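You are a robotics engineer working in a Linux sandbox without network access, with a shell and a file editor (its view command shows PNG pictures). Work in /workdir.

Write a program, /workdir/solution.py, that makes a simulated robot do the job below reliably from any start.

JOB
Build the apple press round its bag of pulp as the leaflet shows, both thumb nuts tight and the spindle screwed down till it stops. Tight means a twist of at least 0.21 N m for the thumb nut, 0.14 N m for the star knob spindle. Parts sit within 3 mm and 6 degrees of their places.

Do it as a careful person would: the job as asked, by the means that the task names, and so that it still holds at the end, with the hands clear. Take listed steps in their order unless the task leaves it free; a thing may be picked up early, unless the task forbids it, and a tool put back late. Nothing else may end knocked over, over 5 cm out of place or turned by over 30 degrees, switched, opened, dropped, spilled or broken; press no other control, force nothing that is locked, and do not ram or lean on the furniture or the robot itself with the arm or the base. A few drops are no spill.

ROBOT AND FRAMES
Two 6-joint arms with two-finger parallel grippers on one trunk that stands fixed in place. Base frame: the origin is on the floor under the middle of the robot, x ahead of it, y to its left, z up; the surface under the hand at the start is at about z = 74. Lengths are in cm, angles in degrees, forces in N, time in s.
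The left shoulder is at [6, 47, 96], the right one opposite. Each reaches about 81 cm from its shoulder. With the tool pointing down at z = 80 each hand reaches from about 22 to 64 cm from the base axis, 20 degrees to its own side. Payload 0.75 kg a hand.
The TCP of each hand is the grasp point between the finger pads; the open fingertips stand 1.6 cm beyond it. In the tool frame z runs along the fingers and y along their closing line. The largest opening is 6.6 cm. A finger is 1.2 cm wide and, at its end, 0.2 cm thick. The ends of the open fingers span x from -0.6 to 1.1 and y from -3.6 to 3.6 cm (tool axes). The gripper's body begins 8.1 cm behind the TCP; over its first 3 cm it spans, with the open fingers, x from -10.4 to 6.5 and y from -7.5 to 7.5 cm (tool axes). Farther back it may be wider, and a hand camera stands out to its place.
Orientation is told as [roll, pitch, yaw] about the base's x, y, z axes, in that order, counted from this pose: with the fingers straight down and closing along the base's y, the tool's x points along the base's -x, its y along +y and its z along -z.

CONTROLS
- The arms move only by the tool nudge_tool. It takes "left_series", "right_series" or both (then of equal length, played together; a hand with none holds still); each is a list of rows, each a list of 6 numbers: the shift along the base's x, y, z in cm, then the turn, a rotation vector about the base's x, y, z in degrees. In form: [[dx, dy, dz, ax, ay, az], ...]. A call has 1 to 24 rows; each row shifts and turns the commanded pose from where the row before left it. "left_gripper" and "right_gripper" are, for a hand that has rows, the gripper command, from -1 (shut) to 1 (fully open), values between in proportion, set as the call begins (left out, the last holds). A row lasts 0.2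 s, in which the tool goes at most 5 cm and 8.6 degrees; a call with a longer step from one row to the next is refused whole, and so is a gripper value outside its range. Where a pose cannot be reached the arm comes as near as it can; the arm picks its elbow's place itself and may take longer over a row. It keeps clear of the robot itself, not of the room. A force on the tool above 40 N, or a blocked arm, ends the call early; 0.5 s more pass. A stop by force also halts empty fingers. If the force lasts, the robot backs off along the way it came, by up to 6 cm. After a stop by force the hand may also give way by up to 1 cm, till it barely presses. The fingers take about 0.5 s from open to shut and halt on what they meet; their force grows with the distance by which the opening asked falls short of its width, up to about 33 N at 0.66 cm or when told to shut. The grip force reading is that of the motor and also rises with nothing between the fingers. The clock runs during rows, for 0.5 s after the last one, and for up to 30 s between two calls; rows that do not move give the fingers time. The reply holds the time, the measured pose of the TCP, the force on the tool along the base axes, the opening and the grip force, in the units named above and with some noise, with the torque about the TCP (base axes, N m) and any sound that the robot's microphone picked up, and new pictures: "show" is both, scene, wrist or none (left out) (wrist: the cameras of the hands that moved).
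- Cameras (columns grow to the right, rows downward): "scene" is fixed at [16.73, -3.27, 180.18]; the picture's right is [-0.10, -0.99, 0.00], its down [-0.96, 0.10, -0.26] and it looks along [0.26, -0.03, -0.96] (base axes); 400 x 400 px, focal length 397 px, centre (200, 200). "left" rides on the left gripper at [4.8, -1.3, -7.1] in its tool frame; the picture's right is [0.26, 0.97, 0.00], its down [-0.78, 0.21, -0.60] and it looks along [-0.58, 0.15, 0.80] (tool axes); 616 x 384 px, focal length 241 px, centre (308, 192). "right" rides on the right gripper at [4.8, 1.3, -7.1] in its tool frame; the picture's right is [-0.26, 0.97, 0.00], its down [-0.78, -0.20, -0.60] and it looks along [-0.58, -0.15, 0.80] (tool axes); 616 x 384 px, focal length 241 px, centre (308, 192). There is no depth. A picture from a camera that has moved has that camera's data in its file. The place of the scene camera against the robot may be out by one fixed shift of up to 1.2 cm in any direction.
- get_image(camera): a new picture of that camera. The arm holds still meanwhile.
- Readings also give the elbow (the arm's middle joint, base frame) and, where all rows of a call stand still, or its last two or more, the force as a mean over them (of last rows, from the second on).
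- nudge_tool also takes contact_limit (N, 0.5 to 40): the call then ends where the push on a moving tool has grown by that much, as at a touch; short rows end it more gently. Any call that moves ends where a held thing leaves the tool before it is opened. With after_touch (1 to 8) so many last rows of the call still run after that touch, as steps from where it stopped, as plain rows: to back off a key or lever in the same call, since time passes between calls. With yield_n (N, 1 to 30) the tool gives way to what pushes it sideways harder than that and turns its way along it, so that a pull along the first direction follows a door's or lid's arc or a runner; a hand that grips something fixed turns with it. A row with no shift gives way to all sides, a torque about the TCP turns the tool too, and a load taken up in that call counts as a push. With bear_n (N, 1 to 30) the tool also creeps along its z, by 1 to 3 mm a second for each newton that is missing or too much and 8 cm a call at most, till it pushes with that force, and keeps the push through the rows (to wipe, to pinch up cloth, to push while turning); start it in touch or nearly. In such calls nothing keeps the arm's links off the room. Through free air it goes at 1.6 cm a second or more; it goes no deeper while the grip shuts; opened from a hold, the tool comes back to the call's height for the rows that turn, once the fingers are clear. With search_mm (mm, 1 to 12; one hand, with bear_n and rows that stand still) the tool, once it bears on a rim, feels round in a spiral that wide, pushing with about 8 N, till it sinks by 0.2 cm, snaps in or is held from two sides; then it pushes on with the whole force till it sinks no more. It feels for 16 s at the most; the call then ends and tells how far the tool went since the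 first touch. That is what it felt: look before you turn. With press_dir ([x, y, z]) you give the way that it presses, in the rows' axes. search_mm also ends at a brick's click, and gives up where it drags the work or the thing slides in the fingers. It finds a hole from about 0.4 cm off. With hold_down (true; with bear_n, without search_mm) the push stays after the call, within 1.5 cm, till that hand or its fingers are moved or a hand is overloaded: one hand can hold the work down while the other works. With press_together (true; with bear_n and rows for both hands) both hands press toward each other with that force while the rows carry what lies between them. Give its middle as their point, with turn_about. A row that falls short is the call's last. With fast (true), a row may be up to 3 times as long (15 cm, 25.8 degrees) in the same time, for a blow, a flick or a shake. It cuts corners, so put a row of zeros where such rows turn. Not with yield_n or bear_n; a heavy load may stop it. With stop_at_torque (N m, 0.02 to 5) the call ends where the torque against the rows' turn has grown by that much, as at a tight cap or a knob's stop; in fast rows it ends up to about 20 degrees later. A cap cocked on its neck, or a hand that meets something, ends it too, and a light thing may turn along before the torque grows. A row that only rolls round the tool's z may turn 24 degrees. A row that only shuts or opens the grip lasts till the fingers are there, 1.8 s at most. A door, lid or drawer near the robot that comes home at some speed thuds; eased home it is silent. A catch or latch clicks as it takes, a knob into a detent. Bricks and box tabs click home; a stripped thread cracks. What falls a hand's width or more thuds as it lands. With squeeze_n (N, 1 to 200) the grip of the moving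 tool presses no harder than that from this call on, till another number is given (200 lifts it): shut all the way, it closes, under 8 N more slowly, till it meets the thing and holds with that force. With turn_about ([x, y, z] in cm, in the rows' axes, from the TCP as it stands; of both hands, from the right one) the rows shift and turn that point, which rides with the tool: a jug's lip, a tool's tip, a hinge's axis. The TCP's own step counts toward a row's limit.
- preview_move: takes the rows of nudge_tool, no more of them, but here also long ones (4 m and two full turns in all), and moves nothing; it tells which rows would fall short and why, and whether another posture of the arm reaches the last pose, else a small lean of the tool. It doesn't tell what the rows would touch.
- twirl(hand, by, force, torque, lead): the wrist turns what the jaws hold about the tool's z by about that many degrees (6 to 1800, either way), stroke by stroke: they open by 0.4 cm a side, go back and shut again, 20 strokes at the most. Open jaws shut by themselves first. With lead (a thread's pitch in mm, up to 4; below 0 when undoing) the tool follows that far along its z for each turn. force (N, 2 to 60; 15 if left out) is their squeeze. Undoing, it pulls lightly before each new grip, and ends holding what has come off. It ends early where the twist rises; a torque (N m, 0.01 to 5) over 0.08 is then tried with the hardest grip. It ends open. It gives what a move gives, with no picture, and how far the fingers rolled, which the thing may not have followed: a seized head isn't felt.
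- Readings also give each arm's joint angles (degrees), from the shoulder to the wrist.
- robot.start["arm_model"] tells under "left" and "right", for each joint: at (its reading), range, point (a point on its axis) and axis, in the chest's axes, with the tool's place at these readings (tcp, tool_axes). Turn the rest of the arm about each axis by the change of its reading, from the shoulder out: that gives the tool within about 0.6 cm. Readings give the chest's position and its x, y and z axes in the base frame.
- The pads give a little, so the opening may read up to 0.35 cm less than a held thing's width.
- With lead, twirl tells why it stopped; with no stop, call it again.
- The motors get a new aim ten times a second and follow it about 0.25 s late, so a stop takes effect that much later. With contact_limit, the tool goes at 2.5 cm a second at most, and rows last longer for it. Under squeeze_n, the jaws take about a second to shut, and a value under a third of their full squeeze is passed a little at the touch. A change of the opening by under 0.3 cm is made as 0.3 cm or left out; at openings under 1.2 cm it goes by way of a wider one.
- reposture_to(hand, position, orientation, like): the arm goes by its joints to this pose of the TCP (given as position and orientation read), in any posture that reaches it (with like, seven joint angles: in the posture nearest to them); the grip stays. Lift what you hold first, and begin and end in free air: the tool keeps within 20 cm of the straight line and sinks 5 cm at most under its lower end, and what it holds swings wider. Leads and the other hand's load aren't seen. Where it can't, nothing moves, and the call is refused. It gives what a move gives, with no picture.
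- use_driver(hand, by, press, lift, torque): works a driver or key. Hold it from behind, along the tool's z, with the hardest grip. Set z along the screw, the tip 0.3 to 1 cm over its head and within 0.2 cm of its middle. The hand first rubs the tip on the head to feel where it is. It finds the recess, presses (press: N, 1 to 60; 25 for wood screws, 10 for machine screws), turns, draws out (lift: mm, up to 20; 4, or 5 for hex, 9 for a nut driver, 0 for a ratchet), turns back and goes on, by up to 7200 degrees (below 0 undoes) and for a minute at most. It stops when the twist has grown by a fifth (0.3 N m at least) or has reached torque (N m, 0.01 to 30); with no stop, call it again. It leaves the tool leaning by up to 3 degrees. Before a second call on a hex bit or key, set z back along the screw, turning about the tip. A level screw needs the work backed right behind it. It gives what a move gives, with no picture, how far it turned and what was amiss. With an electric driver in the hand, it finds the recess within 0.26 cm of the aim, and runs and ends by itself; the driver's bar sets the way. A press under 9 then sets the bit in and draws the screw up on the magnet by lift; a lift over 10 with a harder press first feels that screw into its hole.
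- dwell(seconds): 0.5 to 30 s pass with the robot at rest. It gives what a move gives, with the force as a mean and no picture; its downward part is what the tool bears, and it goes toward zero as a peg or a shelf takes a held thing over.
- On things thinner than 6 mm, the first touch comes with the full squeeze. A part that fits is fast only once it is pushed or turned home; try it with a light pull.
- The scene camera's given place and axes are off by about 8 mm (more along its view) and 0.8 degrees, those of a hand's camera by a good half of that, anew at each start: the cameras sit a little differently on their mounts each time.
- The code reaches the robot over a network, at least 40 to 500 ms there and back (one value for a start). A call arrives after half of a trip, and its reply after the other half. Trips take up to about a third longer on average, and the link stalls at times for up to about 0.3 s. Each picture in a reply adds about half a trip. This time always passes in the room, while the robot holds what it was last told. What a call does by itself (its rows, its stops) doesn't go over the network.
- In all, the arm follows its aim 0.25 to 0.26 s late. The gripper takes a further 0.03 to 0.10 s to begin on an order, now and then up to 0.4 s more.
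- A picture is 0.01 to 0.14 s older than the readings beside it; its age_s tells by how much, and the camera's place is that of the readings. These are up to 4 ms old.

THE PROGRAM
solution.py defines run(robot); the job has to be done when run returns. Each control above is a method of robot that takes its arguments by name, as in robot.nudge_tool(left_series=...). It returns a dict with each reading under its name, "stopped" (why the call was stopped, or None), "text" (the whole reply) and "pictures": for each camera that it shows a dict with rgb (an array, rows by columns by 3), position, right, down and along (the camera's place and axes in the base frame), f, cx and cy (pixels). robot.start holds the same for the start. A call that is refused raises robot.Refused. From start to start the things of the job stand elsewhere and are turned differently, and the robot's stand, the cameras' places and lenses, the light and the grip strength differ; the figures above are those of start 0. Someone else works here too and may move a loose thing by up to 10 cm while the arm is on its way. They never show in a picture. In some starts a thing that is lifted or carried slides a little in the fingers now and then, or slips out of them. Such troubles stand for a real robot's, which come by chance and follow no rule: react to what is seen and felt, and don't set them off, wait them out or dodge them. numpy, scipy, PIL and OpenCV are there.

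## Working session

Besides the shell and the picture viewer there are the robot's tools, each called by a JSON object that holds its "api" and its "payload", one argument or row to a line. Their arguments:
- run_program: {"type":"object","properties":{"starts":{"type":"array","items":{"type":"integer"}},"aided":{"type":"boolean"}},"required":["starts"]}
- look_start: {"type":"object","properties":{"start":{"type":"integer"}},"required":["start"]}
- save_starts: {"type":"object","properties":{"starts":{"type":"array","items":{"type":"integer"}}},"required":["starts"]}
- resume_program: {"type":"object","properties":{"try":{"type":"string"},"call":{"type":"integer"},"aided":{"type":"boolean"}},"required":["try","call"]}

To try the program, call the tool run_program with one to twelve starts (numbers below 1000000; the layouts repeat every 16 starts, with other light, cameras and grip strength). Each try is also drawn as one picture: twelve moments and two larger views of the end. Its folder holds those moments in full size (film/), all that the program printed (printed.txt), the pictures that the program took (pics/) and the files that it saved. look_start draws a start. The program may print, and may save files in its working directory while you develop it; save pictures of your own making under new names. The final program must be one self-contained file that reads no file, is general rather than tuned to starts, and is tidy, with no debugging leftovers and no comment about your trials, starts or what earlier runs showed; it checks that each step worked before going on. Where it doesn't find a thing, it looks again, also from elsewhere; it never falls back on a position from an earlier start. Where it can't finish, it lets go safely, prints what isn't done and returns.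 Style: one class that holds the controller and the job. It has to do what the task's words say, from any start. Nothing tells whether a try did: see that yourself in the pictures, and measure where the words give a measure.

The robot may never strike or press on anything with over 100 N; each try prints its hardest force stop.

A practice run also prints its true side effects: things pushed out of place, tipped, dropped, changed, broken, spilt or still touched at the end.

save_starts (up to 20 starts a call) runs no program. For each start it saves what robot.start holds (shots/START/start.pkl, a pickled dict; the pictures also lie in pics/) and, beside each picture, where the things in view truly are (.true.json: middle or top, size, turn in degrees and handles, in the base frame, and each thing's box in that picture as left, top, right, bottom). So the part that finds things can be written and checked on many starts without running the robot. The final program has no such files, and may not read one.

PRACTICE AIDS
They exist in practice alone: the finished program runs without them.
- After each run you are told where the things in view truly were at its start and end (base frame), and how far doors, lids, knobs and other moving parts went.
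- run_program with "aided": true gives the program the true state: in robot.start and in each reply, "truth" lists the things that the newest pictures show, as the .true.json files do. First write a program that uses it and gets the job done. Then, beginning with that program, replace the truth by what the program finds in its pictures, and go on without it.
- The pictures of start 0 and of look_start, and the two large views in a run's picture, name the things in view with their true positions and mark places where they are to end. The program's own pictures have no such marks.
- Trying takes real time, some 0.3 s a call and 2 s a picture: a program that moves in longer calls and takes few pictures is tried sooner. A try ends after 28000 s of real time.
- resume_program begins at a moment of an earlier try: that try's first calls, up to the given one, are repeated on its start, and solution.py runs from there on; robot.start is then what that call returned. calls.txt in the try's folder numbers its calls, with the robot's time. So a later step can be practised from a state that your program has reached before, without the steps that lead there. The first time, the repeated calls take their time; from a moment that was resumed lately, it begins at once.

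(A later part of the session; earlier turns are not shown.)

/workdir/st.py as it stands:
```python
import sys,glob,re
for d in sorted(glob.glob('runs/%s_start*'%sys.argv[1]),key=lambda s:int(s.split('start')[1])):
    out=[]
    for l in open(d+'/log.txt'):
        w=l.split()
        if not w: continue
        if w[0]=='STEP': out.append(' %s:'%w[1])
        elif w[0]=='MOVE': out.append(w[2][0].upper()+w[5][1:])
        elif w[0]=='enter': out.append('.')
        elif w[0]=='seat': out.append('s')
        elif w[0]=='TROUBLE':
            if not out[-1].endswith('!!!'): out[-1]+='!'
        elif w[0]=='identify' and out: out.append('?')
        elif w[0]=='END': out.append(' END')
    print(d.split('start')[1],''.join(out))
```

{"api": "run_program", "payload": {
  "starts": [48,49,50,52,54,56,57,58,60,62]
}}

```text
start 48: the program ran to its end; ended at 3075 s after 1885 calls; force stops 0; side effects: none; picture: runs/045_start48/film.png
truly, at the start (base frame, cm): stave middle [56.5, 26.0, 79.1], turned -90.0 degrees; stave middle [56.5, 20.2, 79.1], turned -90.0 degrees; stave middle [56.5, 14.4, 79.1], turned -90.0 degrees; stave middle [56.5, 8.6, 79.1], turned -90.0 degrees; stave middle [48.0, 26.0, 79.1], turned -90.0 degrees; stave middle [48.0, 20.2, 79.1], turned -90.0 degrees; stave middle [48.0, 14.4, 79.1], turned -90.0 degrees; stave middle [48.0, 8.6, 79.1], turned -90.0 degrees; stave middle [39.5, 26.0, 79.1], turned -90.0 degrees; stave middle [39.5, 20.2, 79.1], turned -90.0 degrees; steel hoop middle [32.5, -29.8, 75.8], turned 12.0 degrees; apple pulp bag middle [41.0, -44.1, 78.9], turned -95.0 degrees; pressing plate middle [50.5, -27.0, 76.8], turned -90.0 degrees; cross beam middle [58.5, -34.0, 76.9], turned -90.0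 degrees; black sleeve middle [31.5, 12.4, 76.7], turned 36.0 degrees; black sleeve middle [27.7, -2.3, 74.8], turned -91.0 degrees
truly, at the end (base frame, cm): stave middle [53.0, -9.6, 81.7], turned -109.0 degrees; stave middle [53.0, -6.4, 81.7], turned -71.0 degrees; stave middle [51.0, -12.3, 81.7], turned -144.0 degrees; stave middle [51.1, -3.7, 81.7], turned -36.0 degrees; stave middle [47.9, -13.3, 81.7], turned 180.0 degrees; stave middle [48.0, -2.7, 81.7], turned -1.0 degrees; stave middle [44.9, -12.3, 81.7], turned -36.0 degrees; stave middle [44.9, -3.6, 81.7], turned -147.0 degrees; stave middle [43.0, -9.6, 81.7], turned -72.0 degrees; stave middle [42.9, -6.3, 81.7], turned 72.0 degrees; steel hoop middle [48.0, -7.9, 85.5], turned 87.0 degrees; apple pulp bag middle [48.0, -7.9, 81.5], turned -54.0 degrees; pressing plate middle [48.0, -8.0, 85.2], turned -79.0 degrees; cross beam middle [47.9, -8.0, 90.1], turned -90.0 degrees; black sleeve middle [48.0, 1.8, 87.5], turned 117.0 degrees; black sleeve middle [47.9, -17.7, 87.5], turned 135.0 degrees
Trouble: the stave isn't where it was.
Trouble: the spindle isn't seen to be down.
Trouble: the spindle isn't seen to be down.
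The press is built, the nuts are tight and the spindle is screwed down.

start 49: the program ran to its end; ended at 2430 s after 1381 calls; force stops 0; side effects: none; picture: runs/045_start49/film.png
truly, at the start (base frame, cm): stave middle [56.5, 36.0, 79.1], turned -90.0 degrees; stave middle [56.5, 30.2, 79.1], turned -90.0 degrees; stave middle [56.5, 24.4, 79.1], turned -90.0 degrees; stave middle [56.5, 18.6, 79.1], turned -90.0 degrees; stave middle [48.0, 36.0, 79.1], turned -90.0 degrees; stave middle [48.0, 30.2, 79.1], turned -90.0 degrees; stave middle [48.0, 24.4, 79.1], turned -90.0 degrees; stave middle [48.0, 18.6, 79.1], turned -90.0 degrees; stave middle [39.5, 36.0, 79.1], turned -90.0 degrees; stave middle [39.5, 30.2, 79.1], turned -90.0 degrees; steel hoop middle [38.5, -19.5, 75.8], turned -90.0 degrees; apple pulp bag middle [36.6, -33.9, 78.9], turned -48.0 degrees; pressing plate middle [50.5, -17.0, 76.8], turned -90.0 degrees; cross beam middle [58.5, -24.0, 76.9], turned -90.0 degrees; black sleeve middle [34.3, 20.4, 76.7], turned -57.0 degrees; black sleeve middle [52.4, 18.6, 76.7], turned 25.0 degrees
truly, at the end (base frame, cm): stave middle [51.0, -2.3, 81.7], turned -144.0 degrees; stave middle [47.9, -3.2, 81.7], turned -1.0 degrees; stave middle [48.0, 7.3, 81.7], turned 0.0 degrees; stave middle [44.8, -2.2, 81.7], turned -36.0 degrees; stave middle [44.8, 6.3, 81.7], turned 37.0 degrees; stave middle [42.9, 0.5, 81.7], turned -72.0 degrees; stave middle [42.8, 3.7, 81.7], turned -108.0 degrees; steel hoop middle [48.0, 2.2, 85.5], turned -174.0 degrees; apple pulp bag middle [47.7, 2.1, 81.5], turned -145.0 degrees; pressing plate middle [47.9, 2.0, 85.2], turned -101.0 degrees; cross beam middle [47.9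, 2.1, 90.1], turned -90.0 degrees; black sleeve middle [47.8, -7.8, 87.5], turned 73.0 degrees; thumb nut middle [47.9, 11.8, 91.7], turned 159.0 degrees; thumb nut middle [47.9, -7.8, 91.7], turned 1.0 degrees; star knob spindle middle [47.9, 2.1, 90.9], turned -161.0 degrees
Trouble: the stave has slid in the fingers.
Trouble: the stave has slid in the fingers.
Trouble: the stave has slid in the fingers.
The press is built, the nuts are tight and the spindle is screwed down.

start 50: the program ran to its end; ended at 949 s after 617 calls; force stops 0; side effects: none; picture: runs/045_start50/film.png
truly, at the start (base frame, cm): stave middle [61.5, 26.0, 79.1], turned -90.0 degrees; stave middle [61.5, 20.2, 79.1], turned -90.0 degrees; stave middle [61.5, 14.4, 79.1], turned -90.0 degrees; stave middle [61.5, 8.6, 79.1], turned -90.0 degrees; stave middle [53.0, 26.0, 79.1], turned -90.0 degrees; stave middle [53.0, 20.2, 79.1], turned -90.0 degrees; stave middle [53.0, 14.4, 79.1], turned -90.0 degrees; stave middle [53.0, 8.6, 79.1], turned -90.0 degrees; stave middle [44.5, 26.0, 79.1], turned -90.0 degrees; stave middle [44.5, 20.2, 79.1], turned -90.0 degrees; steel hoop middle [43.5, -29.5, 75.8], turned -90.0 degrees; apple pulp bag middle [43.5, -41.8, 78.9], turned -90.0 degrees; pressing plate middle [55.5, -27.0, 76.8], turned -90.0 degrees; cross beam middle [63.5, -34.0, 76.9], turned -90.0 degrees; black sleeve middle [66.5, 24.0, 76.7], turned -162.0 degrees; black sleeve middle [48.7, 11.6, 76.7], turned -64.0 degrees
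truly, at the end (base frame, cm): stave middle [58.1, -9.6, 81.7], turned -108.0 degrees; stave middle [58.0, -6.4, 81.7], turned -72.0 degrees; stave middle [56.1, -12.3, 81.7], turned -145.0 degrees; stave middle [56.1, -3.7, 81.7], turned -37.0 degrees; stave middle [53.0, -13.2, 81.7], turned -180.0 degrees; stave middle [53.0, -2.7, 81.7], turned 0.0 degrees; stave middle [53.0, 14.4, 79.1], turned -90.0 degrees; stave middle [53.0, 8.6, 79.1], turned -90.0 degrees; stave middle [44.5, 26.0, 79.1], turned -90.0 degrees; stave middle [44.5, 20.2, 79.1], turned -90.0 degrees; steel hoop middle [43.5, -29.5, 75.8], turned -90.0 degrees; apple pulp bag middle [43.5, -41.8, 78.9], turned -90.0 degrees; pressing plate middle [55.5, -27.0, 76.8], turned -90.0 degrees; cross beam middle [63.5, -34.0, 76.9], turned -90.0 degrees; black sleeve middle [66.5, 24.0, 76.7], turned -162.0 degrees; black sleeve middle [48.7, 11.6, 76.7], turned -64.0 degrees
Trouble: the stave isn't where it was.
Trouble: the stave isn't where it was.
Trouble: the stave isn't where it was.
Trouble: the stave isn't where it was.
Trouble: the stave isn't where it was.
Trouble: the stave isn't where it was.
Trouble: the stave isn't where it was.
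Trouble: the stave isn't where it was.
Trouble: the stave isn't where it was.
Trouble: the stave isn't where it was.
Trouble: the stave isn't where it was.
Trouble: the stave isn't where it was.
Trouble: the stave isn't where it was.
Stopped: the stave won't go into its place. Not done: stave, stave, stave, stave, hoop, bag, plate, sleeve, sleeve, beam, nut, nut, spindle.

start 52: the program ran to its end; ended at 2523 s after 1570 calls; force stops 0; side effects: none; picture: runs/045_start52/film.png
truly, at the start (base frame, cm): stave middle [61.5, 31.0, 79.1], turned -90.0 degrees; stave middle [61.5, 25.2, 79.1], turned -90.0 degrees; stave middle [61.5, 19.4, 79.1], turned -90.0 degrees; stave middle [61.5, 13.6, 79.1], turned -90.0 degrees; stave middle [53.0, 31.0, 79.1], turned -90.0 degrees; stave middle [53.0, 25.2, 79.1], turned -90.0 degrees; stave middle [53.0, 19.4, 79.1], turned -90.0 degrees; stave middle [53.0, 13.6, 79.1], turned -90.0 degrees; stave middle [44.5, 31.0, 79.1], turned -90.0 degrees; stave middle [44.5, 25.2, 79.1], turned -90.0 degrees; steel hoop middle [38.7, -25.7, 75.8], turned -170.0 degrees; apple pulp bag middle [41.8, -39.4, 78.9], turned 6.0 degrees; pressing plate middle [55.5, -22.0, 76.8], turned -90.0 degrees; cross beam middle [63.5, -29.0, 76.9], turned -90.0 degrees; black sleeve middle [32.7, 4.8, 74.8], turned 89.0 degrees; black sleeve middle [36.3, 32.9, 76.7], turned -111.0 degrees
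truly, at the end (base frame, cm): stave middle [58.0, -4.7, 81.7], turned -108.0 degrees; stave middle [58.0, -1.4, 81.7], turned -72.0 degrees; stave middle [56.0, -7.3, 81.7], turned -145.0 degrees; stave middle [49.9, -7.3, 81.7], turned -37.0 degrees; stave middle [49.8, 1.3, 81.7], turned -144.0 degrees; stave middle [47.9, -4.6, 81.7], turned -72.0 degrees; stave middle [47.9, -1.4, 81.7], turned 71.0 degrees; steel hoop middle [52.8, -3.0, 85.5], turned 100.0 degrees; apple pulp bag middle [52.8, -2.9, 81.5], turned -61.0 degrees; pressing plate middle [52.9, -3.1, 85.2], turned -139.0 degrees; cross beam middle [52.9, -3.0, 90.1], turned -90.0 degrees; thumb nut middle [52.9, 6.8, 91.7], turned 34.0 degrees; thumb nut middle [52.9, -12.8, 91.7], turned 129.0 degrees; star knob spindle middle [52.9, -3.0, 90.9], turned 160.0 degrees
Trouble: the nut isn't where it was.
The press is built, the nuts are tight and the spindle is screwed down.

start 54: the program ran to its end; ended at 1395 s after 629 calls; force stops 0; side effects: none; picture: runs/045_start54/film.png
truly, at the start (base frame, cm): stave middle [56.5, 36.0, 79.1], turned -90.0 degrees; stave middle [56.5, 30.2, 79.1], turned -90.0 degrees; stave middle [56.5, 24.4, 79.1], turned -90.0 degrees; stave middle [56.5, 18.6, 79.1], turned -90.0 degrees; stave middle [48.0, 36.0, 79.1], turned -90.0 degrees; stave middle [48.0, 30.2, 79.1], turned -90.0 degrees; stave middle [48.0, 24.4, 79.1], turned -90.0 degrees; stave middle [48.0, 18.6, 79.1], turned -90.0 degrees; stave middle [39.5, 36.0, 79.1], turned -90.0 degrees; stave middle [39.5, 30.2, 79.1], turned -90.0 degrees; steel hoop middle [38.5, -19.5, 75.8], turned -90.0 degrees; apple pulp bag middle [40.9, -36.0, 78.9], turned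 94.0 degrees; pressing plate middle [50.5, -17.0, 76.8], turned -90.0 degrees; cross beam middle [58.5, -24.0, 76.9], turned -90.0 degrees; black sleeve middle [31.6, 43.5, 74.8], turned 180.0 degrees; black sleeve middle [40.6, 24.6, 76.7], turned -165.0 degrees
truly, at the end (base frame, cm): stave middle [53.0, 3.7, 81.7], turned 110.0 degrees; stave middle [51.1, -2.3, 81.7], turned -144.0 degrees; stave middle [51.1, 6.3, 81.7], turned -36.0 degrees; stave middle [48.0, -3.3, 81.7], turned -1.0 degrees; stave middle [48.0, 7.3, 81.7], turned 0.0 degrees; stave middle [44.8, -2.3, 81.7], turned -36.0 degrees; stave middle [44.9, 6.2, 81.7], turned 36.0 degrees; stave middle [43.0, 0.4, 81.7], turned -72.0 degrees; stave middle [42.9, 3.6, 81.7], turned -108.0 degrees; steel hoop middle [47.9, 2.1, 85.5], turned 0.0 degrees; apple pulp bag middle [47.9, 2.1, 81.5], turned 177.0 degrees; pressing plate middle [48.0, 2.1, 85.2], turned -100.0 degrees; cross beam middle [58.5, -24.0, 76.9], turned -90.0 degrees; black sleeve middle [31.6, 43.5, 74.8], turned 180.0 degrees; black sleeve middle [40.6, 24.6, 76.7], turned -165.0 degrees; thumb nut middle [33.0, 34.0, 75.7], turned -90.0 degrees
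Trouble: neither hand can take the sleeve to its place.
Trouble: neither hand can take the sleeve to its place.
Trouble: neither hand can take the sleeve to its place.
Trouble: neither hand can take the sleeve to its place.
Trouble: neither hand can take the sleeve to its place.
Trouble: neither hand can take the sleeve to its place.
Trouble: neither hand can take the sleeve to its place.
Trouble: neither hand can take the sleeve to its place.
Trouble: neither hand can take the sleeve to its place.
Trouble: neither hand can take the sleeve to its place.
Trouble: neither hand can take the sleeve to its place.
Trouble: neither hand can take the sleeve to its place.
Stopped: the sleeve won't go into its place. Not done: sleeve, sleeve, beam, nut, nut, spindle.

start 56: the program ran to its end; ended at 2662 s after 1559 calls; force stops 0; side effects: none; picture: runs/045_start56/film.png
truly, at the start (base frame, cm): stave middle [56.5, 26.0, 79.1], turned -90.0 degrees; stave middle [56.5, 20.2, 79.1], turned -90.0 degrees; stave middle [56.5, 14.4, 79.1], turned -90.0 degrees; stave middle [56.5, 8.6, 79.1], turned -90.0 degrees; stave middle [48.0, 26.0, 79.1], turned -90.0 degrees; stave middle [48.0, 20.2, 79.1], turned -90.0 degrees; stave middle [48.0, 14.4, 79.1], turned -90.0 degrees; stave middle [48.0, 8.6, 79.1], turned -90.0 degrees; stave middle [39.5, 26.0, 79.1], turned -90.0 degrees; stave middle [39.5, 20.2, 79.1], turned -90.0 degrees; steel hoop middle [38.5, -29.5, 75.8], turned -90.0 degrees; apple pulp bag middle [34.4, -52.9, 78.0], turned -56.0 degrees; pressing plate middle [50.5, -27.0, 76.8], turned -90.0 degrees; cross beam middle [58.5, -34.0, 76.9], turned -90.0 degrees; black sleeve middle [64.9, 21.9, 74.8], turned 90.0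 degrees; black sleeve middle [31.4, 10.8, 76.7], turned 19.0 degrees
truly, at the end (base frame, cm): stave middle [53.0, -9.5, 81.7], turned -107.0 degrees; stave middle [53.0, -6.4, 81.7], turned -72.0 degrees; stave middle [51.1, -12.2, 81.7], turned -144.0 degrees; stave middle [51.1, -3.7, 81.7], turned -36.0 degrees; stave middle [48.0, -13.2, 81.7], turned 180.0 degrees; stave middle [48.0, -2.7, 81.7], turned 0.0 degrees; stave middle [44.8, -12.3, 81.7], turned -36.0 degrees; stave middle [44.9, -3.6, 81.7], turned -144.0 degrees; stave middle [42.9, -9.6, 81.7], turned -72.0 degrees; stave middle [43.0, -6.4, 81.7], turned 71.0 degrees; steel hoop middle [47.9, -7.8, 85.5], turned 166.0 degrees; apple pulp bag middle [47.9, -7.8, 81.5], turned -25.0 degrees; pressing plate middle [48.1, -7.9, 85.2], turned -68.0 degrees; cross beam middle [48.0, -7.9, 90.1], turned -90.0 degrees; black sleeve middle [48.0, 1.9, 87.5], turned -55.0 degrees; black sleeve middle [48.0, -17.7, 87.5], turned -8.0 degrees
Trouble: the hoop isn't where it was.
Trouble: the bag isn't where it was.
Trouble: the left arm stopped short: stopped in row 6 (left hand): the held thing left the tool; the commanded pose is now the measured one.
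Trouble: the spindle isn't where it was.
The press is built, the nuts are tight and the spindle is screwed down.

start 57: the program ran to its end; ended at 2827 s after 1614 calls; force stops 0; side effects: none; picture: runs/045_start57/film.png
truly, at the start (base frame, cm): stave middle [51.5, 21.0, 79.1], turned -90.0 degrees; stave middle [51.5, 15.2, 79.1], turned -90.0 degrees; stave middle [51.5, 9.4, 79.1], turned -90.0 degrees; stave middle [51.5, 3.6, 79.1], turned -90.0 degrees; stave middle [43.0, 21.0, 79.1], turned -90.0 degrees; stave middle [43.0, 15.2, 79.1], turned -90.0 degrees; stave middle [43.0, 9.4, 79.1], turned -90.0 degrees; stave middle [43.0, 3.6, 79.1], turned -90.0 degrees; stave middle [34.5, 21.0, 79.1], turned -90.0 degrees; stave middle [34.5, 15.2, 79.1], turned -90.0 degrees; steel hoop middle [33.5, -34.5, 75.8], turned -90.0 degrees; apple pulp bag middle [33.5, -46.8, 78.9], turned -90.0 degrees; pressing plate middle [45.5, -32.0, 76.8], turned -90.0 degrees; cross beam middle [53.5, -39.0, 76.9], turned -90.0 degrees; black sleeve middle [47.6, 2.9, 76.7], turned -159.0 degrees; black sleeve middle [56.7, 23.4, 76.7], turned -98.0 degrees
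truly, at the end (base frame, cm): stave middle [47.9, -14.7, 81.7], turned -107.0 degrees; stave middle [47.9, -11.5, 81.7], turned -72.0 degrees; stave middle [46.0, -17.4, 81.7], turned -145.0 degrees; stave middle [46.0, -8.8, 81.7], turned -36.0 degrees; stave middle [42.9, -18.4, 81.7], turned 180.0 degrees; stave middle [42.9, -7.7, 81.7], turned -180.0 degrees; stave middle [39.8, -17.4, 81.7], turned -36.0 degrees; stave middle [39.9, -8.7, 81.7], turned -144.0 degrees; stave middle [37.9, -14.7, 81.7], turned -72.0 degrees; stave middle [37.9, -11.4, 81.7], turned 70.0 degrees; steel hoop middle [42.8, -13.0, 85.5], turned -31.0 degrees; apple pulp bag middle [42.8, -13.0, 81.5], turned -49.0 degrees; pressing plate middle [42.7, -13.2, 85.2], turned -70.0 degrees; cross beam middle [42.8, -13.1, 90.1], turned -90.0 degrees; black sleeve middle [42.9, -3.2, 87.5], turned -138.0 degrees; black sleeve middle [42.8, -22.8, 87.5], turned -110.0 degrees
Trouble: the sleeve isn't where it was.
The press is built, the nuts are tight and the spindle is screwed down.

start 58: the program ran to its end; ended at 2959 s after 1567 calls; force stops 0; side effects: none; picture: runs/045_start58/film.png
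truly, at the start (base frame, cm): stave middle [61.5, 31.0, 79.1], turned -90.0 degrees; stave middle [61.5, 25.2, 79.1], turned -90.0 degrees; stave middle [61.5, 19.4, 79.1], turned -90.0 degrees; stave middle [61.5, 13.6, 79.1], turned -90.0 degrees; stave middle [53.0, 31.0, 79.1], turned -90.0 degrees; stave middle [53.0, 25.2, 79.1], turned -90.0 degrees; stave middle [53.0, 19.4, 79.1], turned -90.0 degrees; stave middle [53.0, 13.6, 79.1], turned -90.0 degrees; stave middle [44.5, 31.0, 79.1], turned -90.0 degrees; stave middle [44.5, 25.2, 79.1], turned -90.0 degrees; steel hoop middle [43.5, -24.5, 75.8], turned -90.0 degrees; apple pulp bag middle [44.6, -44.0, 78.6], turned 151.0 degrees; pressing plate middle [55.5, -22.0, 76.8], turned -90.0 degrees; cross beam middle [63.5, -29.0, 76.9], turned -90.0 degrees; black sleeve middle [37.6, 16.4, 76.7], turned 89.0 degrees; black sleeve middle [32.9, 12.1, 74.8], turned -86.0 degrees
truly, at the end (base frame, cm): stave middle [57.9, -4.7, 81.7], turned -108.0 degrees; stave middle [52.9, -8.3, 81.7], turned 180.0 degrees; stave middle [49.8, -7.3, 81.7], turned -36.0 degrees; stave middle [47.9, -4.7, 81.7], turned -72.0 degrees; stave middle [47.9, -1.4, 81.7], turned 72.0 degrees; steel hoop middle [52.9, -2.9, 85.5], turned 1.0 degrees; apple pulp bag middle [52.9, -2.9, 81.5], turned -98.0 degrees; pressing plate middle [52.9, -3.1, 85.2], turned -139.0 degrees; cross beam middle [52.9, -3.0, 90.1], turned -91.0 degrees; thumb nut middle [53.0, 6.8, 91.7], turned -23.0 degrees; thumb nut middle [52.9, -12.8, 91.7], turned 157.0 degrees; star knob spindle middle [52.9, -3.0, 90.9], turned 131.0 degrees
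Trouble: the nut isn't where it was.
Trouble: the nut isn't where it was.
The press is built, the nuts are tight and the spindle is screwed down.

start 60: the program ran to its end; ended at 2608 s after 1623 calls; force stops 0; side effects: none; picture: runs/045_start60/film.png
truly, at the start (base frame, cm): stave middle [61.5, 26.0, 79.1], turned -90.0 degrees; stave middle [61.5, 20.2, 79.1], turned -90.0 degrees; stave middle [61.5, 14.4, 79.1], turned -90.0 degrees; stave middle [61.5, 8.6, 79.1], turned -90.0 degrees; stave middle [53.0, 26.0, 79.1], turned -90.0 degrees; stave middle [53.0, 20.2, 79.1], turned -90.0 degrees; stave middle [53.0, 14.4, 79.1], turned -90.0 degrees; stave middle [53.0, 8.6, 79.1], turned -90.0 degrees; stave middle [44.5, 26.0, 79.1], turned -90.0 degrees; stave middle [44.5, 20.2, 79.1], turned -90.0 degrees; steel hoop middle [43.5, -29.5, 75.8], turned -90.0 degrees; apple pulp bag middle [46.6, -51.3, 78.1], turned -17.0 degrees; pressing plate middle [55.5, -27.0, 76.8], turned -90.0 degrees; cross beam middle [63.5, -34.0, 76.9], turned -90.0 degrees; black sleeve middle [31.8, -2.3, 74.8], turned 94.0 degrees; black sleeve middle [35.3, -10.7, 76.7], turned -119.0 degrees
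truly, at the end (base frame, cm): stave middle [57.9, -9.7, 81.7], turned -108.0 degrees; stave middle [56.0, -12.3, 81.7], turned -144.0 degrees; stave middle [52.9, -13.3, 81.7], turned -179.0 degrees; stave middle [52.9, -2.7, 81.7], turned -1.0 degrees; stave middle [49.8, -12.4, 81.7], turned -38.0 degrees; stave middle [49.8, -3.7, 81.7], turned -144.0 degrees; stave middle [47.9, -9.7, 81.7], turned -73.0 degrees; stave middle [47.9, -6.4, 81.7], turned -110.0 degrees; steel hoop middle [52.8, -8.0, 85.5], turned 30.0 degrees; apple pulp bag middle [52.9, -7.9, 81.5], turned 65.0 degrees; pressing plate middle [52.9, -8.0, 85.2], turned -80.0 degrees; cross beam middle [53.0, -8.1, 90.1], turned -90.0 degrees; black sleeve middle [53.0, 1.8, 87.5], turned -115.0 degrees; thumb nut middle [52.9, 1.8, 91.7], turned -15.0 degrees; thumb nut middle [52.9, -17.8, 91.7], turned 33.0 degrees; star knob spindle middle [53.0, -8.1, 90.9], turned 165.0 degrees
Trouble: the stave isn't where it was.
Trouble: the right arm stopped short: stopped in row 9 (right hand): the held thing left the tool; the commanded pose is now the measured one.
The press is built, the nuts are tight and the spindle is screwed down.

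start 62: the program ran to its end; ended at 2948 s after 1563 calls; force stops 0; side effects: none; picture: runs/045_start62/film.png
truly, at the start (base frame, cm): stave middle [61.5, 31.0, 79.1], turned -90.0 degrees; stave middle [61.5, 25.2, 79.1], turned -90.0 degrees; stave middle [61.5, 19.4, 79.1], turned -90.0 degrees; stave middle [61.5, 13.6, 79.1], turned -90.0 degrees; stave middle [53.0, 31.0, 79.1], turned -90.0 degrees; stave middle [53.0, 25.2, 79.1], turned -90.0 degrees; stave middle [53.0, 19.4, 79.1], turned -90.0 degrees; stave middle [53.0, 13.6, 79.1], turned -90.0 degrees; stave middle [44.5, 31.0, 79.1], turned -90.0 degrees; stave middle [44.5, 25.2, 79.1], turned -90.0 degrees; steel hoop middle [39.3, -26.9, 75.8], turned -69.0 degrees; apple pulp bag middle [53.4, -49.5, 78.0], turned 62.0 degrees; pressing plate middle [55.5, -22.0, 76.8], turned -90.0 degrees; cross beam middle [63.5, -29.0, 76.9], turned -90.0 degrees; black sleeve middle [56.1, 14.6, 76.7], turned -44.0 degrees; black sleeve middle [36.1, 28.2, 76.7], turned 2.0 degrees
truly, at the end (base frame, cm): stave middle [57.9, -4.7, 81.7], turned -106.0 degrees; stave middle [57.9, -1.4, 81.7], turned -74.0 degrees; stave middle [56.0, -7.4, 81.7], turned -144.0 degrees; stave middle [49.8, -7.3, 81.7], turned -36.0 degrees; stave middle [47.8, -4.7, 81.7], turned -72.0 degrees; stave middle [47.8, -1.4, 81.7], turned -108.0 degrees; steel hoop middle [52.9, -3.1, 85.5], turned -141.0 degrees; apple pulp bag middle [52.8, -2.9, 81.5], turned 142.0 degrees; pressing plate middle [52.8, -3.0, 85.2], turned -140.0 degrees; cross beam middle [52.8, -3.1, 90.1], turned -90.0 degrees; thumb nut middle [52.9, 6.8, 91.7], turned -168.0 degrees; thumb nut middle [52.9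, -12.8, 91.7], turned 106.0 degrees; star knob spindle middle [52.8, -3.1, 90.9], turned 130.0 degrees
Trouble: the stave isn't where it was.
The press is built, the nuts are tight and the spindle is screwed down.
```

```bash
cd /workdir; python st.py 045; ./lf 045 50 "STEP 6" 40; cat sv.py
```

```text
48  0:L36.sR24.ss 1:L36.ss.ssR24.s 2:L36.sR6....s 3:L30.sR24.s 4:L24.sR12.s 5:L48..s 6:L48.sR0! 7:L36.ss 8:L30.ss 9:L36.s 10:R0.ss 11:R12.sssR18.ssss 12:R12.ss 13:L24.s 14:R78.ss 15:R18.ss 16:L30.s 17:L12.sR0.s 18:?R48.ss!?!? END
49  0:L30.s 1:L18!L19.s!L19!L18.s 2:L30.s 3:L12.s 4:L48.s 5:L12.s 6:L24.s 7:L12.s 8:L12.s 9:L12.s 10:R24..sss 11:R36.sssss.ssss 12:R30.sss 13:L6.s 14:L42.ss 15:R42.ss 16:L12.s 17:L42.ss 18:R48.ss END
50  0:L42..sR48....s 1:L42..ssR36.s 2:L36..sR12.s 3:L36.sR30.s 4:L36.sR36!R36.s 5:L60..s 6:L60!L60!L60!L60!L60!L60!L60!L60!L60!L60!L60!L60! END
52  0:L30.sL60...s 1:L30.sR42.s 2:L24.sL54.s 3:L30.sR42.s 4:L24.sR36.s 5:L42.s 6:L48.s 7:L36..s 8:L30.s 9:L30.s 10:R24.sssss.ss 11:R30.ssss 12:R30.ssss 13:??L30.s 14:R72.ss 15:R36.ss 16:L30.s 17:L6!?R36.s 18:R48.s END
54  0:L30.s 1:L18...s 2:L30.s 3:L12.s 4:L48.s 5:L12.s 6:L24.s 7:L12.ss 8:L18.s 9:L12.s 10:R24.ss 11:R30.ss 12:R30.ss 13:?!!! END
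56  0:L36.sR30.s 1:L36..ssR24.s 2:L36.sR6.s 3:L30..sR24.s 4:L24.sR12.s 5:L48..s 6:L48...s 7:L36.s 8:L30..s 9:L36.s 10:R0!?R0.ss 11:R12!?R12.ss 12:R12.ss 13:L54.s 14:R24.s 15:R18.s 16:L30!?L30.s 17:R0.s 18:R48!??R48.s END
57  0:L30.sR6.s 1:L30.sR12....s 2:L30.sR6.s 3:L36.sR0.s 4:L30.sR12.s 5:L42.....s 6:L54.s 7:L36.s 8:L36..s 9:L48..s 10:R0.sss 11:R0.sss 12:R0.ss 13:??L30.s 14:L18!?????L18.sR6.s 15:R0.ss 16:L30.ss 17:R6.s 18:R72.s END
58  0:L30.sL60.s 1:L30.sR42.s 2:L48.s 3:L30.sR42..s 4:L24....sR36.s 5:L42....s 6:L42.s 7:L36.s 8:L30.s 9:L30..ss..s 10:R24.ss 11:R30.ssss 12:R30.ss 13:L30.ss 14:L66..ss 15:R42.s 16:L24.s 17:R18!?R18!??R18.s 18:R42..ss END
60  0:L42.sR48.s 1:L42.sR30.s 2:L36.sR12.s 3:L36.sR30.s 4:L36.sR36.s 5:L60..ss.s 6:L60!L60.s 7:L36.s 8:L48.sR18.s 9:L48.s 10:R12!?R12.ssss 11:R24.ssss 12:R24.ss 13:L78.s 14:R12.s 15:R30.ss.s 16:L36.s 17:R42.s 18:R54.ss END
62  0:L30.sL60.s 1:L30...sR42.s 2:L24...sL54....s 3:L30.sR36.s 4:L30.sR36..s 5:L42.s 6:L48!L48..s 7:L36.s 8:L30.ss 9:L30.s 10:R18.ss 11:R30.sss 12:R30.ss 13:L30.s 14:L30.sR18.s 15:R42.s 16:L30.s 17:R18.s 18:R42.s END
STEP 6 stave
MOVE stave left w0.98 h8.14 t60 cost 4.8 drop 0.00 [ 0.  22.4  0.8]->[-3.1 -4.3  3.5]
part [ 0.07 -0.86  0.   -0.58 -0.03 -2.29] 0.84 87
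TROUBLE the stave isn't where it was
MOVE stave left w0.98 h7.71 t60 cost 4.7 drop 0.00 [ 0.1 21.5  0.9]->[-3.1 -4.3  3.5]
part [-0.07  0.86  0.01  0.42 -0.03  1.96] 0.81 91
TROUBLE the stave isn't where it was
MOVE stave left w0.98 h8.14 t60 cost 4.9 drop 0.00 [ 0.  22.4  0.9]->[-3.1 -4.3  3.5]
part [ 0.08 -0.87 -0.   -0.23  0.04 -2.02] 0.85 87
TROUBLE the stave isn't where it was
MOVE stave left w0.98 h7.71 t60 cost 4.7 drop 0.00 [ 0.1 21.5  0.9]->[-3.1 -4.3  3.5]
part [-0.06  0.88  0.01  0.3  -0.13  1.88] 0.83 92
TROUBLE the stave isn't where it was
MOVE stave left w0.98 h8.14 t60 cost 4.9 drop 0.00 [ 0.  22.4  0.9]->[-3.1 -4.3  3.5]
part [ 0.06 -0.93 -0.01 -0.47  0.17 -1.94] 0.86 87
TROUBLE the stave isn't where it was
MOVE stave left w0.98 h7.71 t60 cost 4.7 drop 0.00 [ 0.1 21.5  0.9]->[-3.1 -4.3  3.5]
part [-0.03  0.95  0.01  0.66 -0.26  1.88] 0.86 93
TROUBLE the stave isn't where it was
MOVE stave left w0.98 h8.14 t60 cost 4.8 drop 0.00 [ 0.  22.4  0.9]->[-3.1 -4.3  3.5]
part [ 0.05 -0.93 -0.01 -0.62  0.21 -1.92] 0.87 85
TROUBLE the stave isn't where it was
MOVE stave left w0.98 h7.71 t60 cost 4.7 drop 0.00 [ 0.1 21.5  0.9]->[-3.1 -4.3  3.5]
part [-0.06  0.89  0.01  0.33 -0.13  1.97] 0.82 91
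TROUBLE the stave isn't where it was
MOVE stave left w0.98 h8.14 t60 cost 4.9 drop 0.00 [ 0.  22.4  0.9]->[-3.1 -4.3  3.5]
part [ 0.04 -0.86 -0.   -0.3   0.15 -1.88] 0.85 84
TROUBLE the stave isn't where it was
MOVE stave left w0.98 h7.71 t60 cost 4.7 drop 0.00 [ 0.1 21.5  0.9]->[-3.1 -4.3  3.5]
part [-0.05  0.88  0.01  0.26 -0.07  1.95] 0.8 93
TROUBLE the stave isn't where it was
MOVE stave left w0.98 h8.14 t60 cost 4.9 drop 0.00 [ 0.  22.4  0.9]->[-3.1 -4.3  3.5]
part [ 0.07 -0.92 -0.   -0.67  0.02 -2.02] 0.86 89
TROUBLE the stave isn't where it was
MOVE stave left w0.98 h7.71 t60 cost 4.8 drop 0.00 [ 0.1 21.5  0.9]->[-3.1 -4.3  3.5]
part [-0.06  0.9   0.01  0.52 -0.12  1.89] 0.87 92
TROUBLE the stave isn't where it was
GIVE UP the stave won't go into its place
END calls 617 wall 699 cpu 107
"""sv.py RUN n1 n2 ... : shows stored fits"""
from devrun import *
import glob
d=sorted(glob.glob('/workdir/runs/%s*'%sys.argv[1]))[0]; ims=[]; raw='-r' in sys.argv; wide='-w' in sys.argv
for n in [a for a in sys.argv[2:] if a[0]!='-']:
    D=pickle.load(open(d+'/s/%03d.pkl'%int(n),'rb')); K=getattr(press,D['kind'].upper()); S=placed(K.shape,D['pose']); P=moved(D['pose'],K.skin); c=(P.max(0)+P.min(0))/2; r=norm(P-c,axis=1).max()*1.25+.8
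    for v in D['views']:
        v=fat(v)
        if wide: ims.append(draw(v,None if raw else S+fixtures(),D['others'],sc=1.4,text=n+v.hand))
        else: ims.append(draw(v,None if raw else S,fixtures()+D['others'],sc=min(8,200/(r*241/norm(v.pose[:3,3]-c))),crop=(c,200),text=n+v.hand))
sheet(ims,min(len(ims),2 if wide else 4))
```

View /workdir/runs/045_start54/film.png

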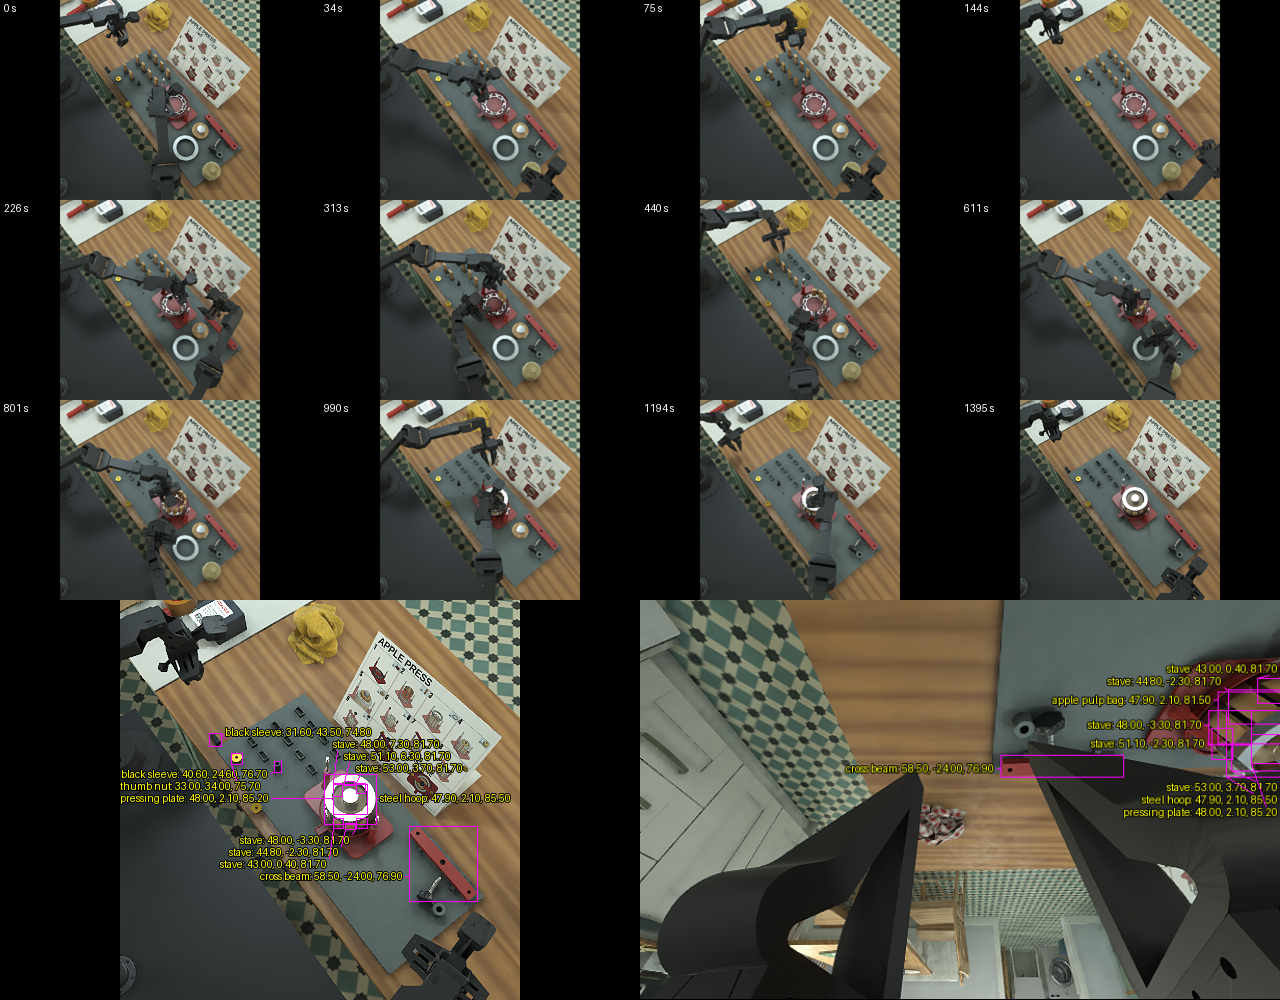

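```bash
cd /workdir; awk '/STEP 6/{f=1} f' runs/045_start50/log.txt | head -14 | cut -c1-150; n=$(awk '/STEP 6/{f=1} f' runs/045_start50/log.txt | grep -o "\[s[0-9]*" | head -2 | tr -d '[s'); python sv.py 045_start50 $n $n
```

```text
STEP 6 stave
MOVE stave left w0.98 h8.14 t60 cost 4.8 drop 0.00 [ 0.  22.4  0.8]->[-3.1 -4.3  3.5]
  fix left 0.78 255 [ 0.02 -0.01  0.06 -0.01 -0.    0.04]
part [ 0.07 -0.86  0.   -0.58 -0.03 -2.29] 0.84 87
  [s57 call 533]
TROUBLE the stave isn't where it was
MOVE stave left w0.98 h7.71 t60 cost 4.7 drop 0.00 [ 0.1 21.5  0.9]->[-3.1 -4.3  3.5]
  fix left 0.78 175 [-0.02 -0.03  0.02 -0.04 -0.03  0.06]
part [-0.07  0.86  0.01  0.42 -0.03  1.96] 0.81 91
  [s58 call 539]
TROUBLE the stave isn't where it was
MOVE stave left w0.98 h8.14 t60 cost 4.9 drop 0.00 [ 0.  22.4  0.9]->[-3.1 -4.3  3.5]
  fix left 0.78 251 [ 0.01 -0.01  0.05  0.01 -0.01  0.02]
part [ 0.08 -0.87 -0.   -0.23  0.04 -2.02] 0.85 87
```

View /workdir/v/m.png

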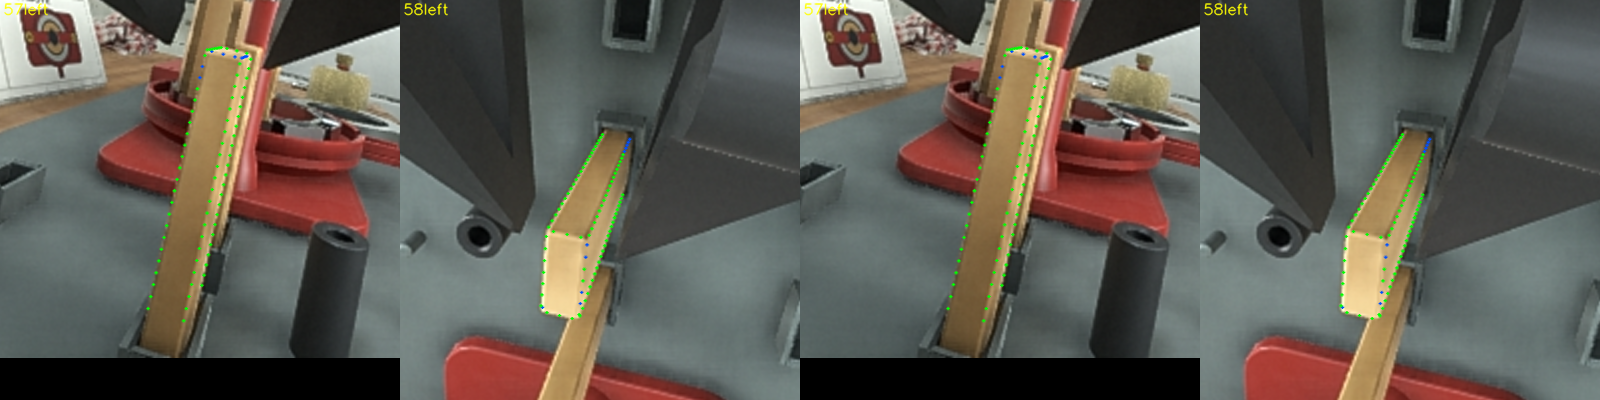

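```bash
cd /workdir; export OMP_NUM_THREADS=1 OPENBLAS_NUM_THREADS=1; cat > t40.py <<'EOF'
import glob,re,numpy as np
R=[]
for d in glob.glob('runs/04[05]_start*'):
    L=[l for l in open(d+'/log.txt') if not l.startswith('  ')]
    for a,b in zip(L,L[1:]):
        if a.startswith('MOVE') and b.startswith('part'):
            v=[float(x) for x in re.findall(r'-?\d+\.?\d*',b)]
            R.append((np.linalg.norm(v[:3]),d[5:],a.split()[1],a.split()[5],v))
R=[r for r in R if not (r[1]=='045_start50' and r[0]>.8)]
print(len(R),[(t,sum(r[0]>t for r in R)) for t in (.15,.2,.25,.3,.4,.6)])
for r in sorted(R,key=lambda r:-r[0])[:45]: print('%.2f'%r[0],*r[1:])
EOF
python t40.py; ./lf 045 54 "STEP 13" 4; grep identify runs/045_start54/log.txt | cut -c1-150
```

```text
442 [(0.15, np.int64(58)), (0.2, np.int64(44)), (0.25, np.int64(35)), (0.3, np.int64(21)), (0.4, np.int64(16)), (0.6, np.int64(9))]
1.33 040_start33 nut t42 [-0.89, -0.99, -0.0, -0.35, -0.24, 0.02, 0.21, 78.0]
1.01 040_start45 bag t24 [1.0, 0.12, 0.0, 0.18, -0.17, 0.0, 0.13, 84.0]
0.94 045_start60 stave t60 [0.03, -0.94, 0.01, -0.38, 0.2, -1.3, 0.78, 80.0]
0.94 045_start56 hoop t0 [-0.94, -0.01, 0.0, -0.25, -0.03, 0.0, 0.15, 137.0]
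0.73 045_start48 stave t0 [-0.04, -0.73, -0.0, -0.19, -0.13, -1.37, 0.76, 93.0]
0.72 045_start57 sleeve t18 [0.65, 0.31, -0.0, -0.18, 0.05, -0.0, 0.11, 71.0]
0.71 045_start62 stave t48 [0.07, -0.71, -0.02, -0.2, -0.03, -2.04, 0.76, 90.0]
0.64 040_start42 stave t30 [0.07, -0.64, -0.01, -0.38, -0.15, -1.63, 0.73, 91.0]
0.62 045_start50 stave t36 [0.55, 0.29, -0.01, 0.47, -0.16, 1.84, 0.64, 94.0]
0.58 040_start47 stave t30 [-0.05, 0.58, 0.0, 0.06, -0.34, 0.5, 0.71, 88.0]
0.58 045_start62 stave t30 [0.08, -0.57, -0.01, -0.31, -0.15, -1.78, 0.69, 91.0]
0.57 045_start50 stave t12 [0.17, 0.54, -0.0, 0.45, -0.14, 1.43, 0.76, 95.0]
0.48 040_start42 spindle t48 [-0.47, -0.09, 0.0, -0.33, 0.07, 1.11, 0.58, 97.0]
0.44 040_start33 spindle t48 [-0.39, 0.21, -0.0, -0.15, 0.19, 0.49, 0.52, 103.0]
0.43 040_start37 stave t60 [0.02, -0.43, 0.03, -0.75, 0.64, -0.44, 0.72, 83.0]
0.41 040_start37 spindle t48 [-0.02, 0.41, -0.0, 0.1, -0.16, 0.16, 0.52, 107.0]
0.36 040_start37 bag t24 [-0.36, -0.03, 0.01, 0.09, 0.93, 0.0, 0.63, 81.0]
0.34 045_start62 bag t30 [-0.33, 0.06, -0.01, 0.31, 0.04, 0.0, 0.62, 78.0]
0.33 040_start37 beam t30 [-0.31, -0.11, 0.02, -0.6, -0.34, -0.33, 0.79, 137.0]
0.32 045_start52 spindle t48 [-0.32, 0.02, -0.0, 0.13, -0.11, 0.06, 0.62, 107.0]
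0.32 040_start35 spindle t54 [-0.32, 0.01, 0.01, -0.21, 0.12, 0.77, 0.43, 93.0]
0.30 045_start62 beam t42 [-0.28, -0.1, 0.01, -0.49, 1.74, -0.52, 0.8, 138.0]
0.30 040_start38 beam t30 [-0.28, -0.09, 0.04, -0.01, -0.25, -0.69, 0.82, 99.0]
0.29 040_start35 beam t18 [-0.24, -0.16, 0.01, 0.43, -0.13, -0.28, 0.79, 98.0]
0.28 040_start42 bag t30 [-0.27, -0.06, -0.04, -0.25, 0.72, 0.13, 0.52, 78.0]
0.28 040_start42 beam t42 [-0.26, -0.1, 0.0, -0.41, -1.21, -0.02, 0.75, 129.0]
0.28 045_start50 stave t42 [0.25, 0.12, -0.02, 0.11, 0.15, 1.08, 0.84, 89.0]
0.28 045_start56 beam t18 [-0.21, -0.18, -0.01, -0.1, 1.34, -0.63, 0.83, 131.0]
0.28 045_start60 beam t30 [-0.19, -0.2, -0.01, -0.09, 0.34, -0.61, 0.86, 104.0]
0.27 040_start39 beam t18 [-0.08, -0.26, -0.02, 0.04, 0.49, -0.19, 0.76, 127.0]
0.27 040_start47 spindle t48 [-0.27, 0.01, -0.0, 0.02, 0.06, 0.04, 0.49, 97.0]
0.27 045_start48 beam t18 [-0.19, -0.19, 0.02, 0.38, -0.27, -0.31, 0.82, 97.0]
0.27 040_start38 spindle t78 [-0.19, -0.19, -0.0, 0.05, -0.18, -1.04, 0.58, 98.0]
0.26 040_start42 plate t30 [-0.21, -0.16, -0.02, 0.16, 0.61, 0.0, 0.84, 89.0]
0.25 045_start49 spindle t48 [-0.2, -0.15, 0.01, 0.02, -0.03, 0.66, 0.54, 103.0]
0.24 040_start45 spindle t78 [-0.24, -0.03, -0.01, 0.05, -0.96, -0.02, 0.54, 98.0]
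0.23 040_start35 bag t12 [-0.22, 0.05, -0.02, -0.05, -0.14, -0.0, 0.66, 85.0]
0.22 045_start50 stave t42 [0.19, 0.11, -0.03, 0.06, -0.31, 0.96, 0.79, 89.0]
0.22 040_start47 bag t18 [-0.22, 0.01, -0.01, -0.08, -0.01, -0.0, 0.59, 81.0]
0.21 045_start62 plate t30 [-0.18, -0.11, -0.02, -0.3, 0.99, -0.0, 0.79, 107.0]
0.21 045_start56 bag t12 [-0.2, -0.05, 0.0, 1.19, -0.04, 0.01, 0.43, 86.0]
0.20 040_start37 plate t18 [-0.2, -0.04, 0.02, -0.05, 1.34, -0.0, 0.76, 115.0]
0.20 040_start37 stave t48 [0.07, -0.19, -0.01, -0.24, -0.59, -0.22, 0.78, 93.0]
0.20 040_start47 beam t24 [-0.16, -0.12, -0.02, 0.37, -0.04, -0.07, 0.8, 98.0]
0.19 040_start33 plate t30 [-0.14, -0.13, -0.02, -0.08, 0.03, 0.0, 0.85, 95.0]
STEP 13 sleeve
identify sleeve True True w 0.97 s 0.75 c 0.75 99 2 [-16.33  40.73   0.16] [ 0.    1.   -0.05]
TROUBLE neither hand can take the sleeve to its place
TROUBLE neither hand can take the sleeve to its place
identify beam True True w 1.02 s 0.81 c 0.80 853 5 [ 10.72 -26.02   2.85] [-0.02 -0.01  1.  ]
identify plate True True w 0.95 s 0.71 c 0.62 630 5 [  2.59 -19.02   2.85] [-0.01 -0.01  1.  ]
identify bag True True w 1.04 s 0.66 c 0.84 388 5 [ -6.96 -38.05   5.07] [-0.02  0.01  1.  ]
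identify hoop True True w 1.01 s 0.75 c 0.54 703 5 [ -9.41 -21.57   1.7 ] [0. 0. 1.]
identify spindle True True w 0.94 s 0.62 c 0.52 558 5 [  3.9  -29.59   3.23] [-0.95 -0.3  -0.01]
identify sleeve True True w 1.00 s 0.80 c 0.70 356 5 [-7.41 22.62  2.68] [-0.   -0.01  1.  ]
identify sleeve True False w 0.87 s 0.75 c 0.43 178 4 [-16.46  41.49   0.65] [-0.    1.   -0.02]
identify nut True True w 0.93 s 0.69 c 0.76 319 5 [-15.03  31.99   1.72] [0.03 0.01 1.  ]
identify nut True True w 1.01 s 0.78 c 0.73 368 5 [-19.06  16.18   0.9 ] [-0.11  0.01  0.99]
identify sleeve True True w 0.97 s 0.75 c 0.75 99 2 [-16.33  40.73   0.16] [ 0.    1.   -0.05]
```

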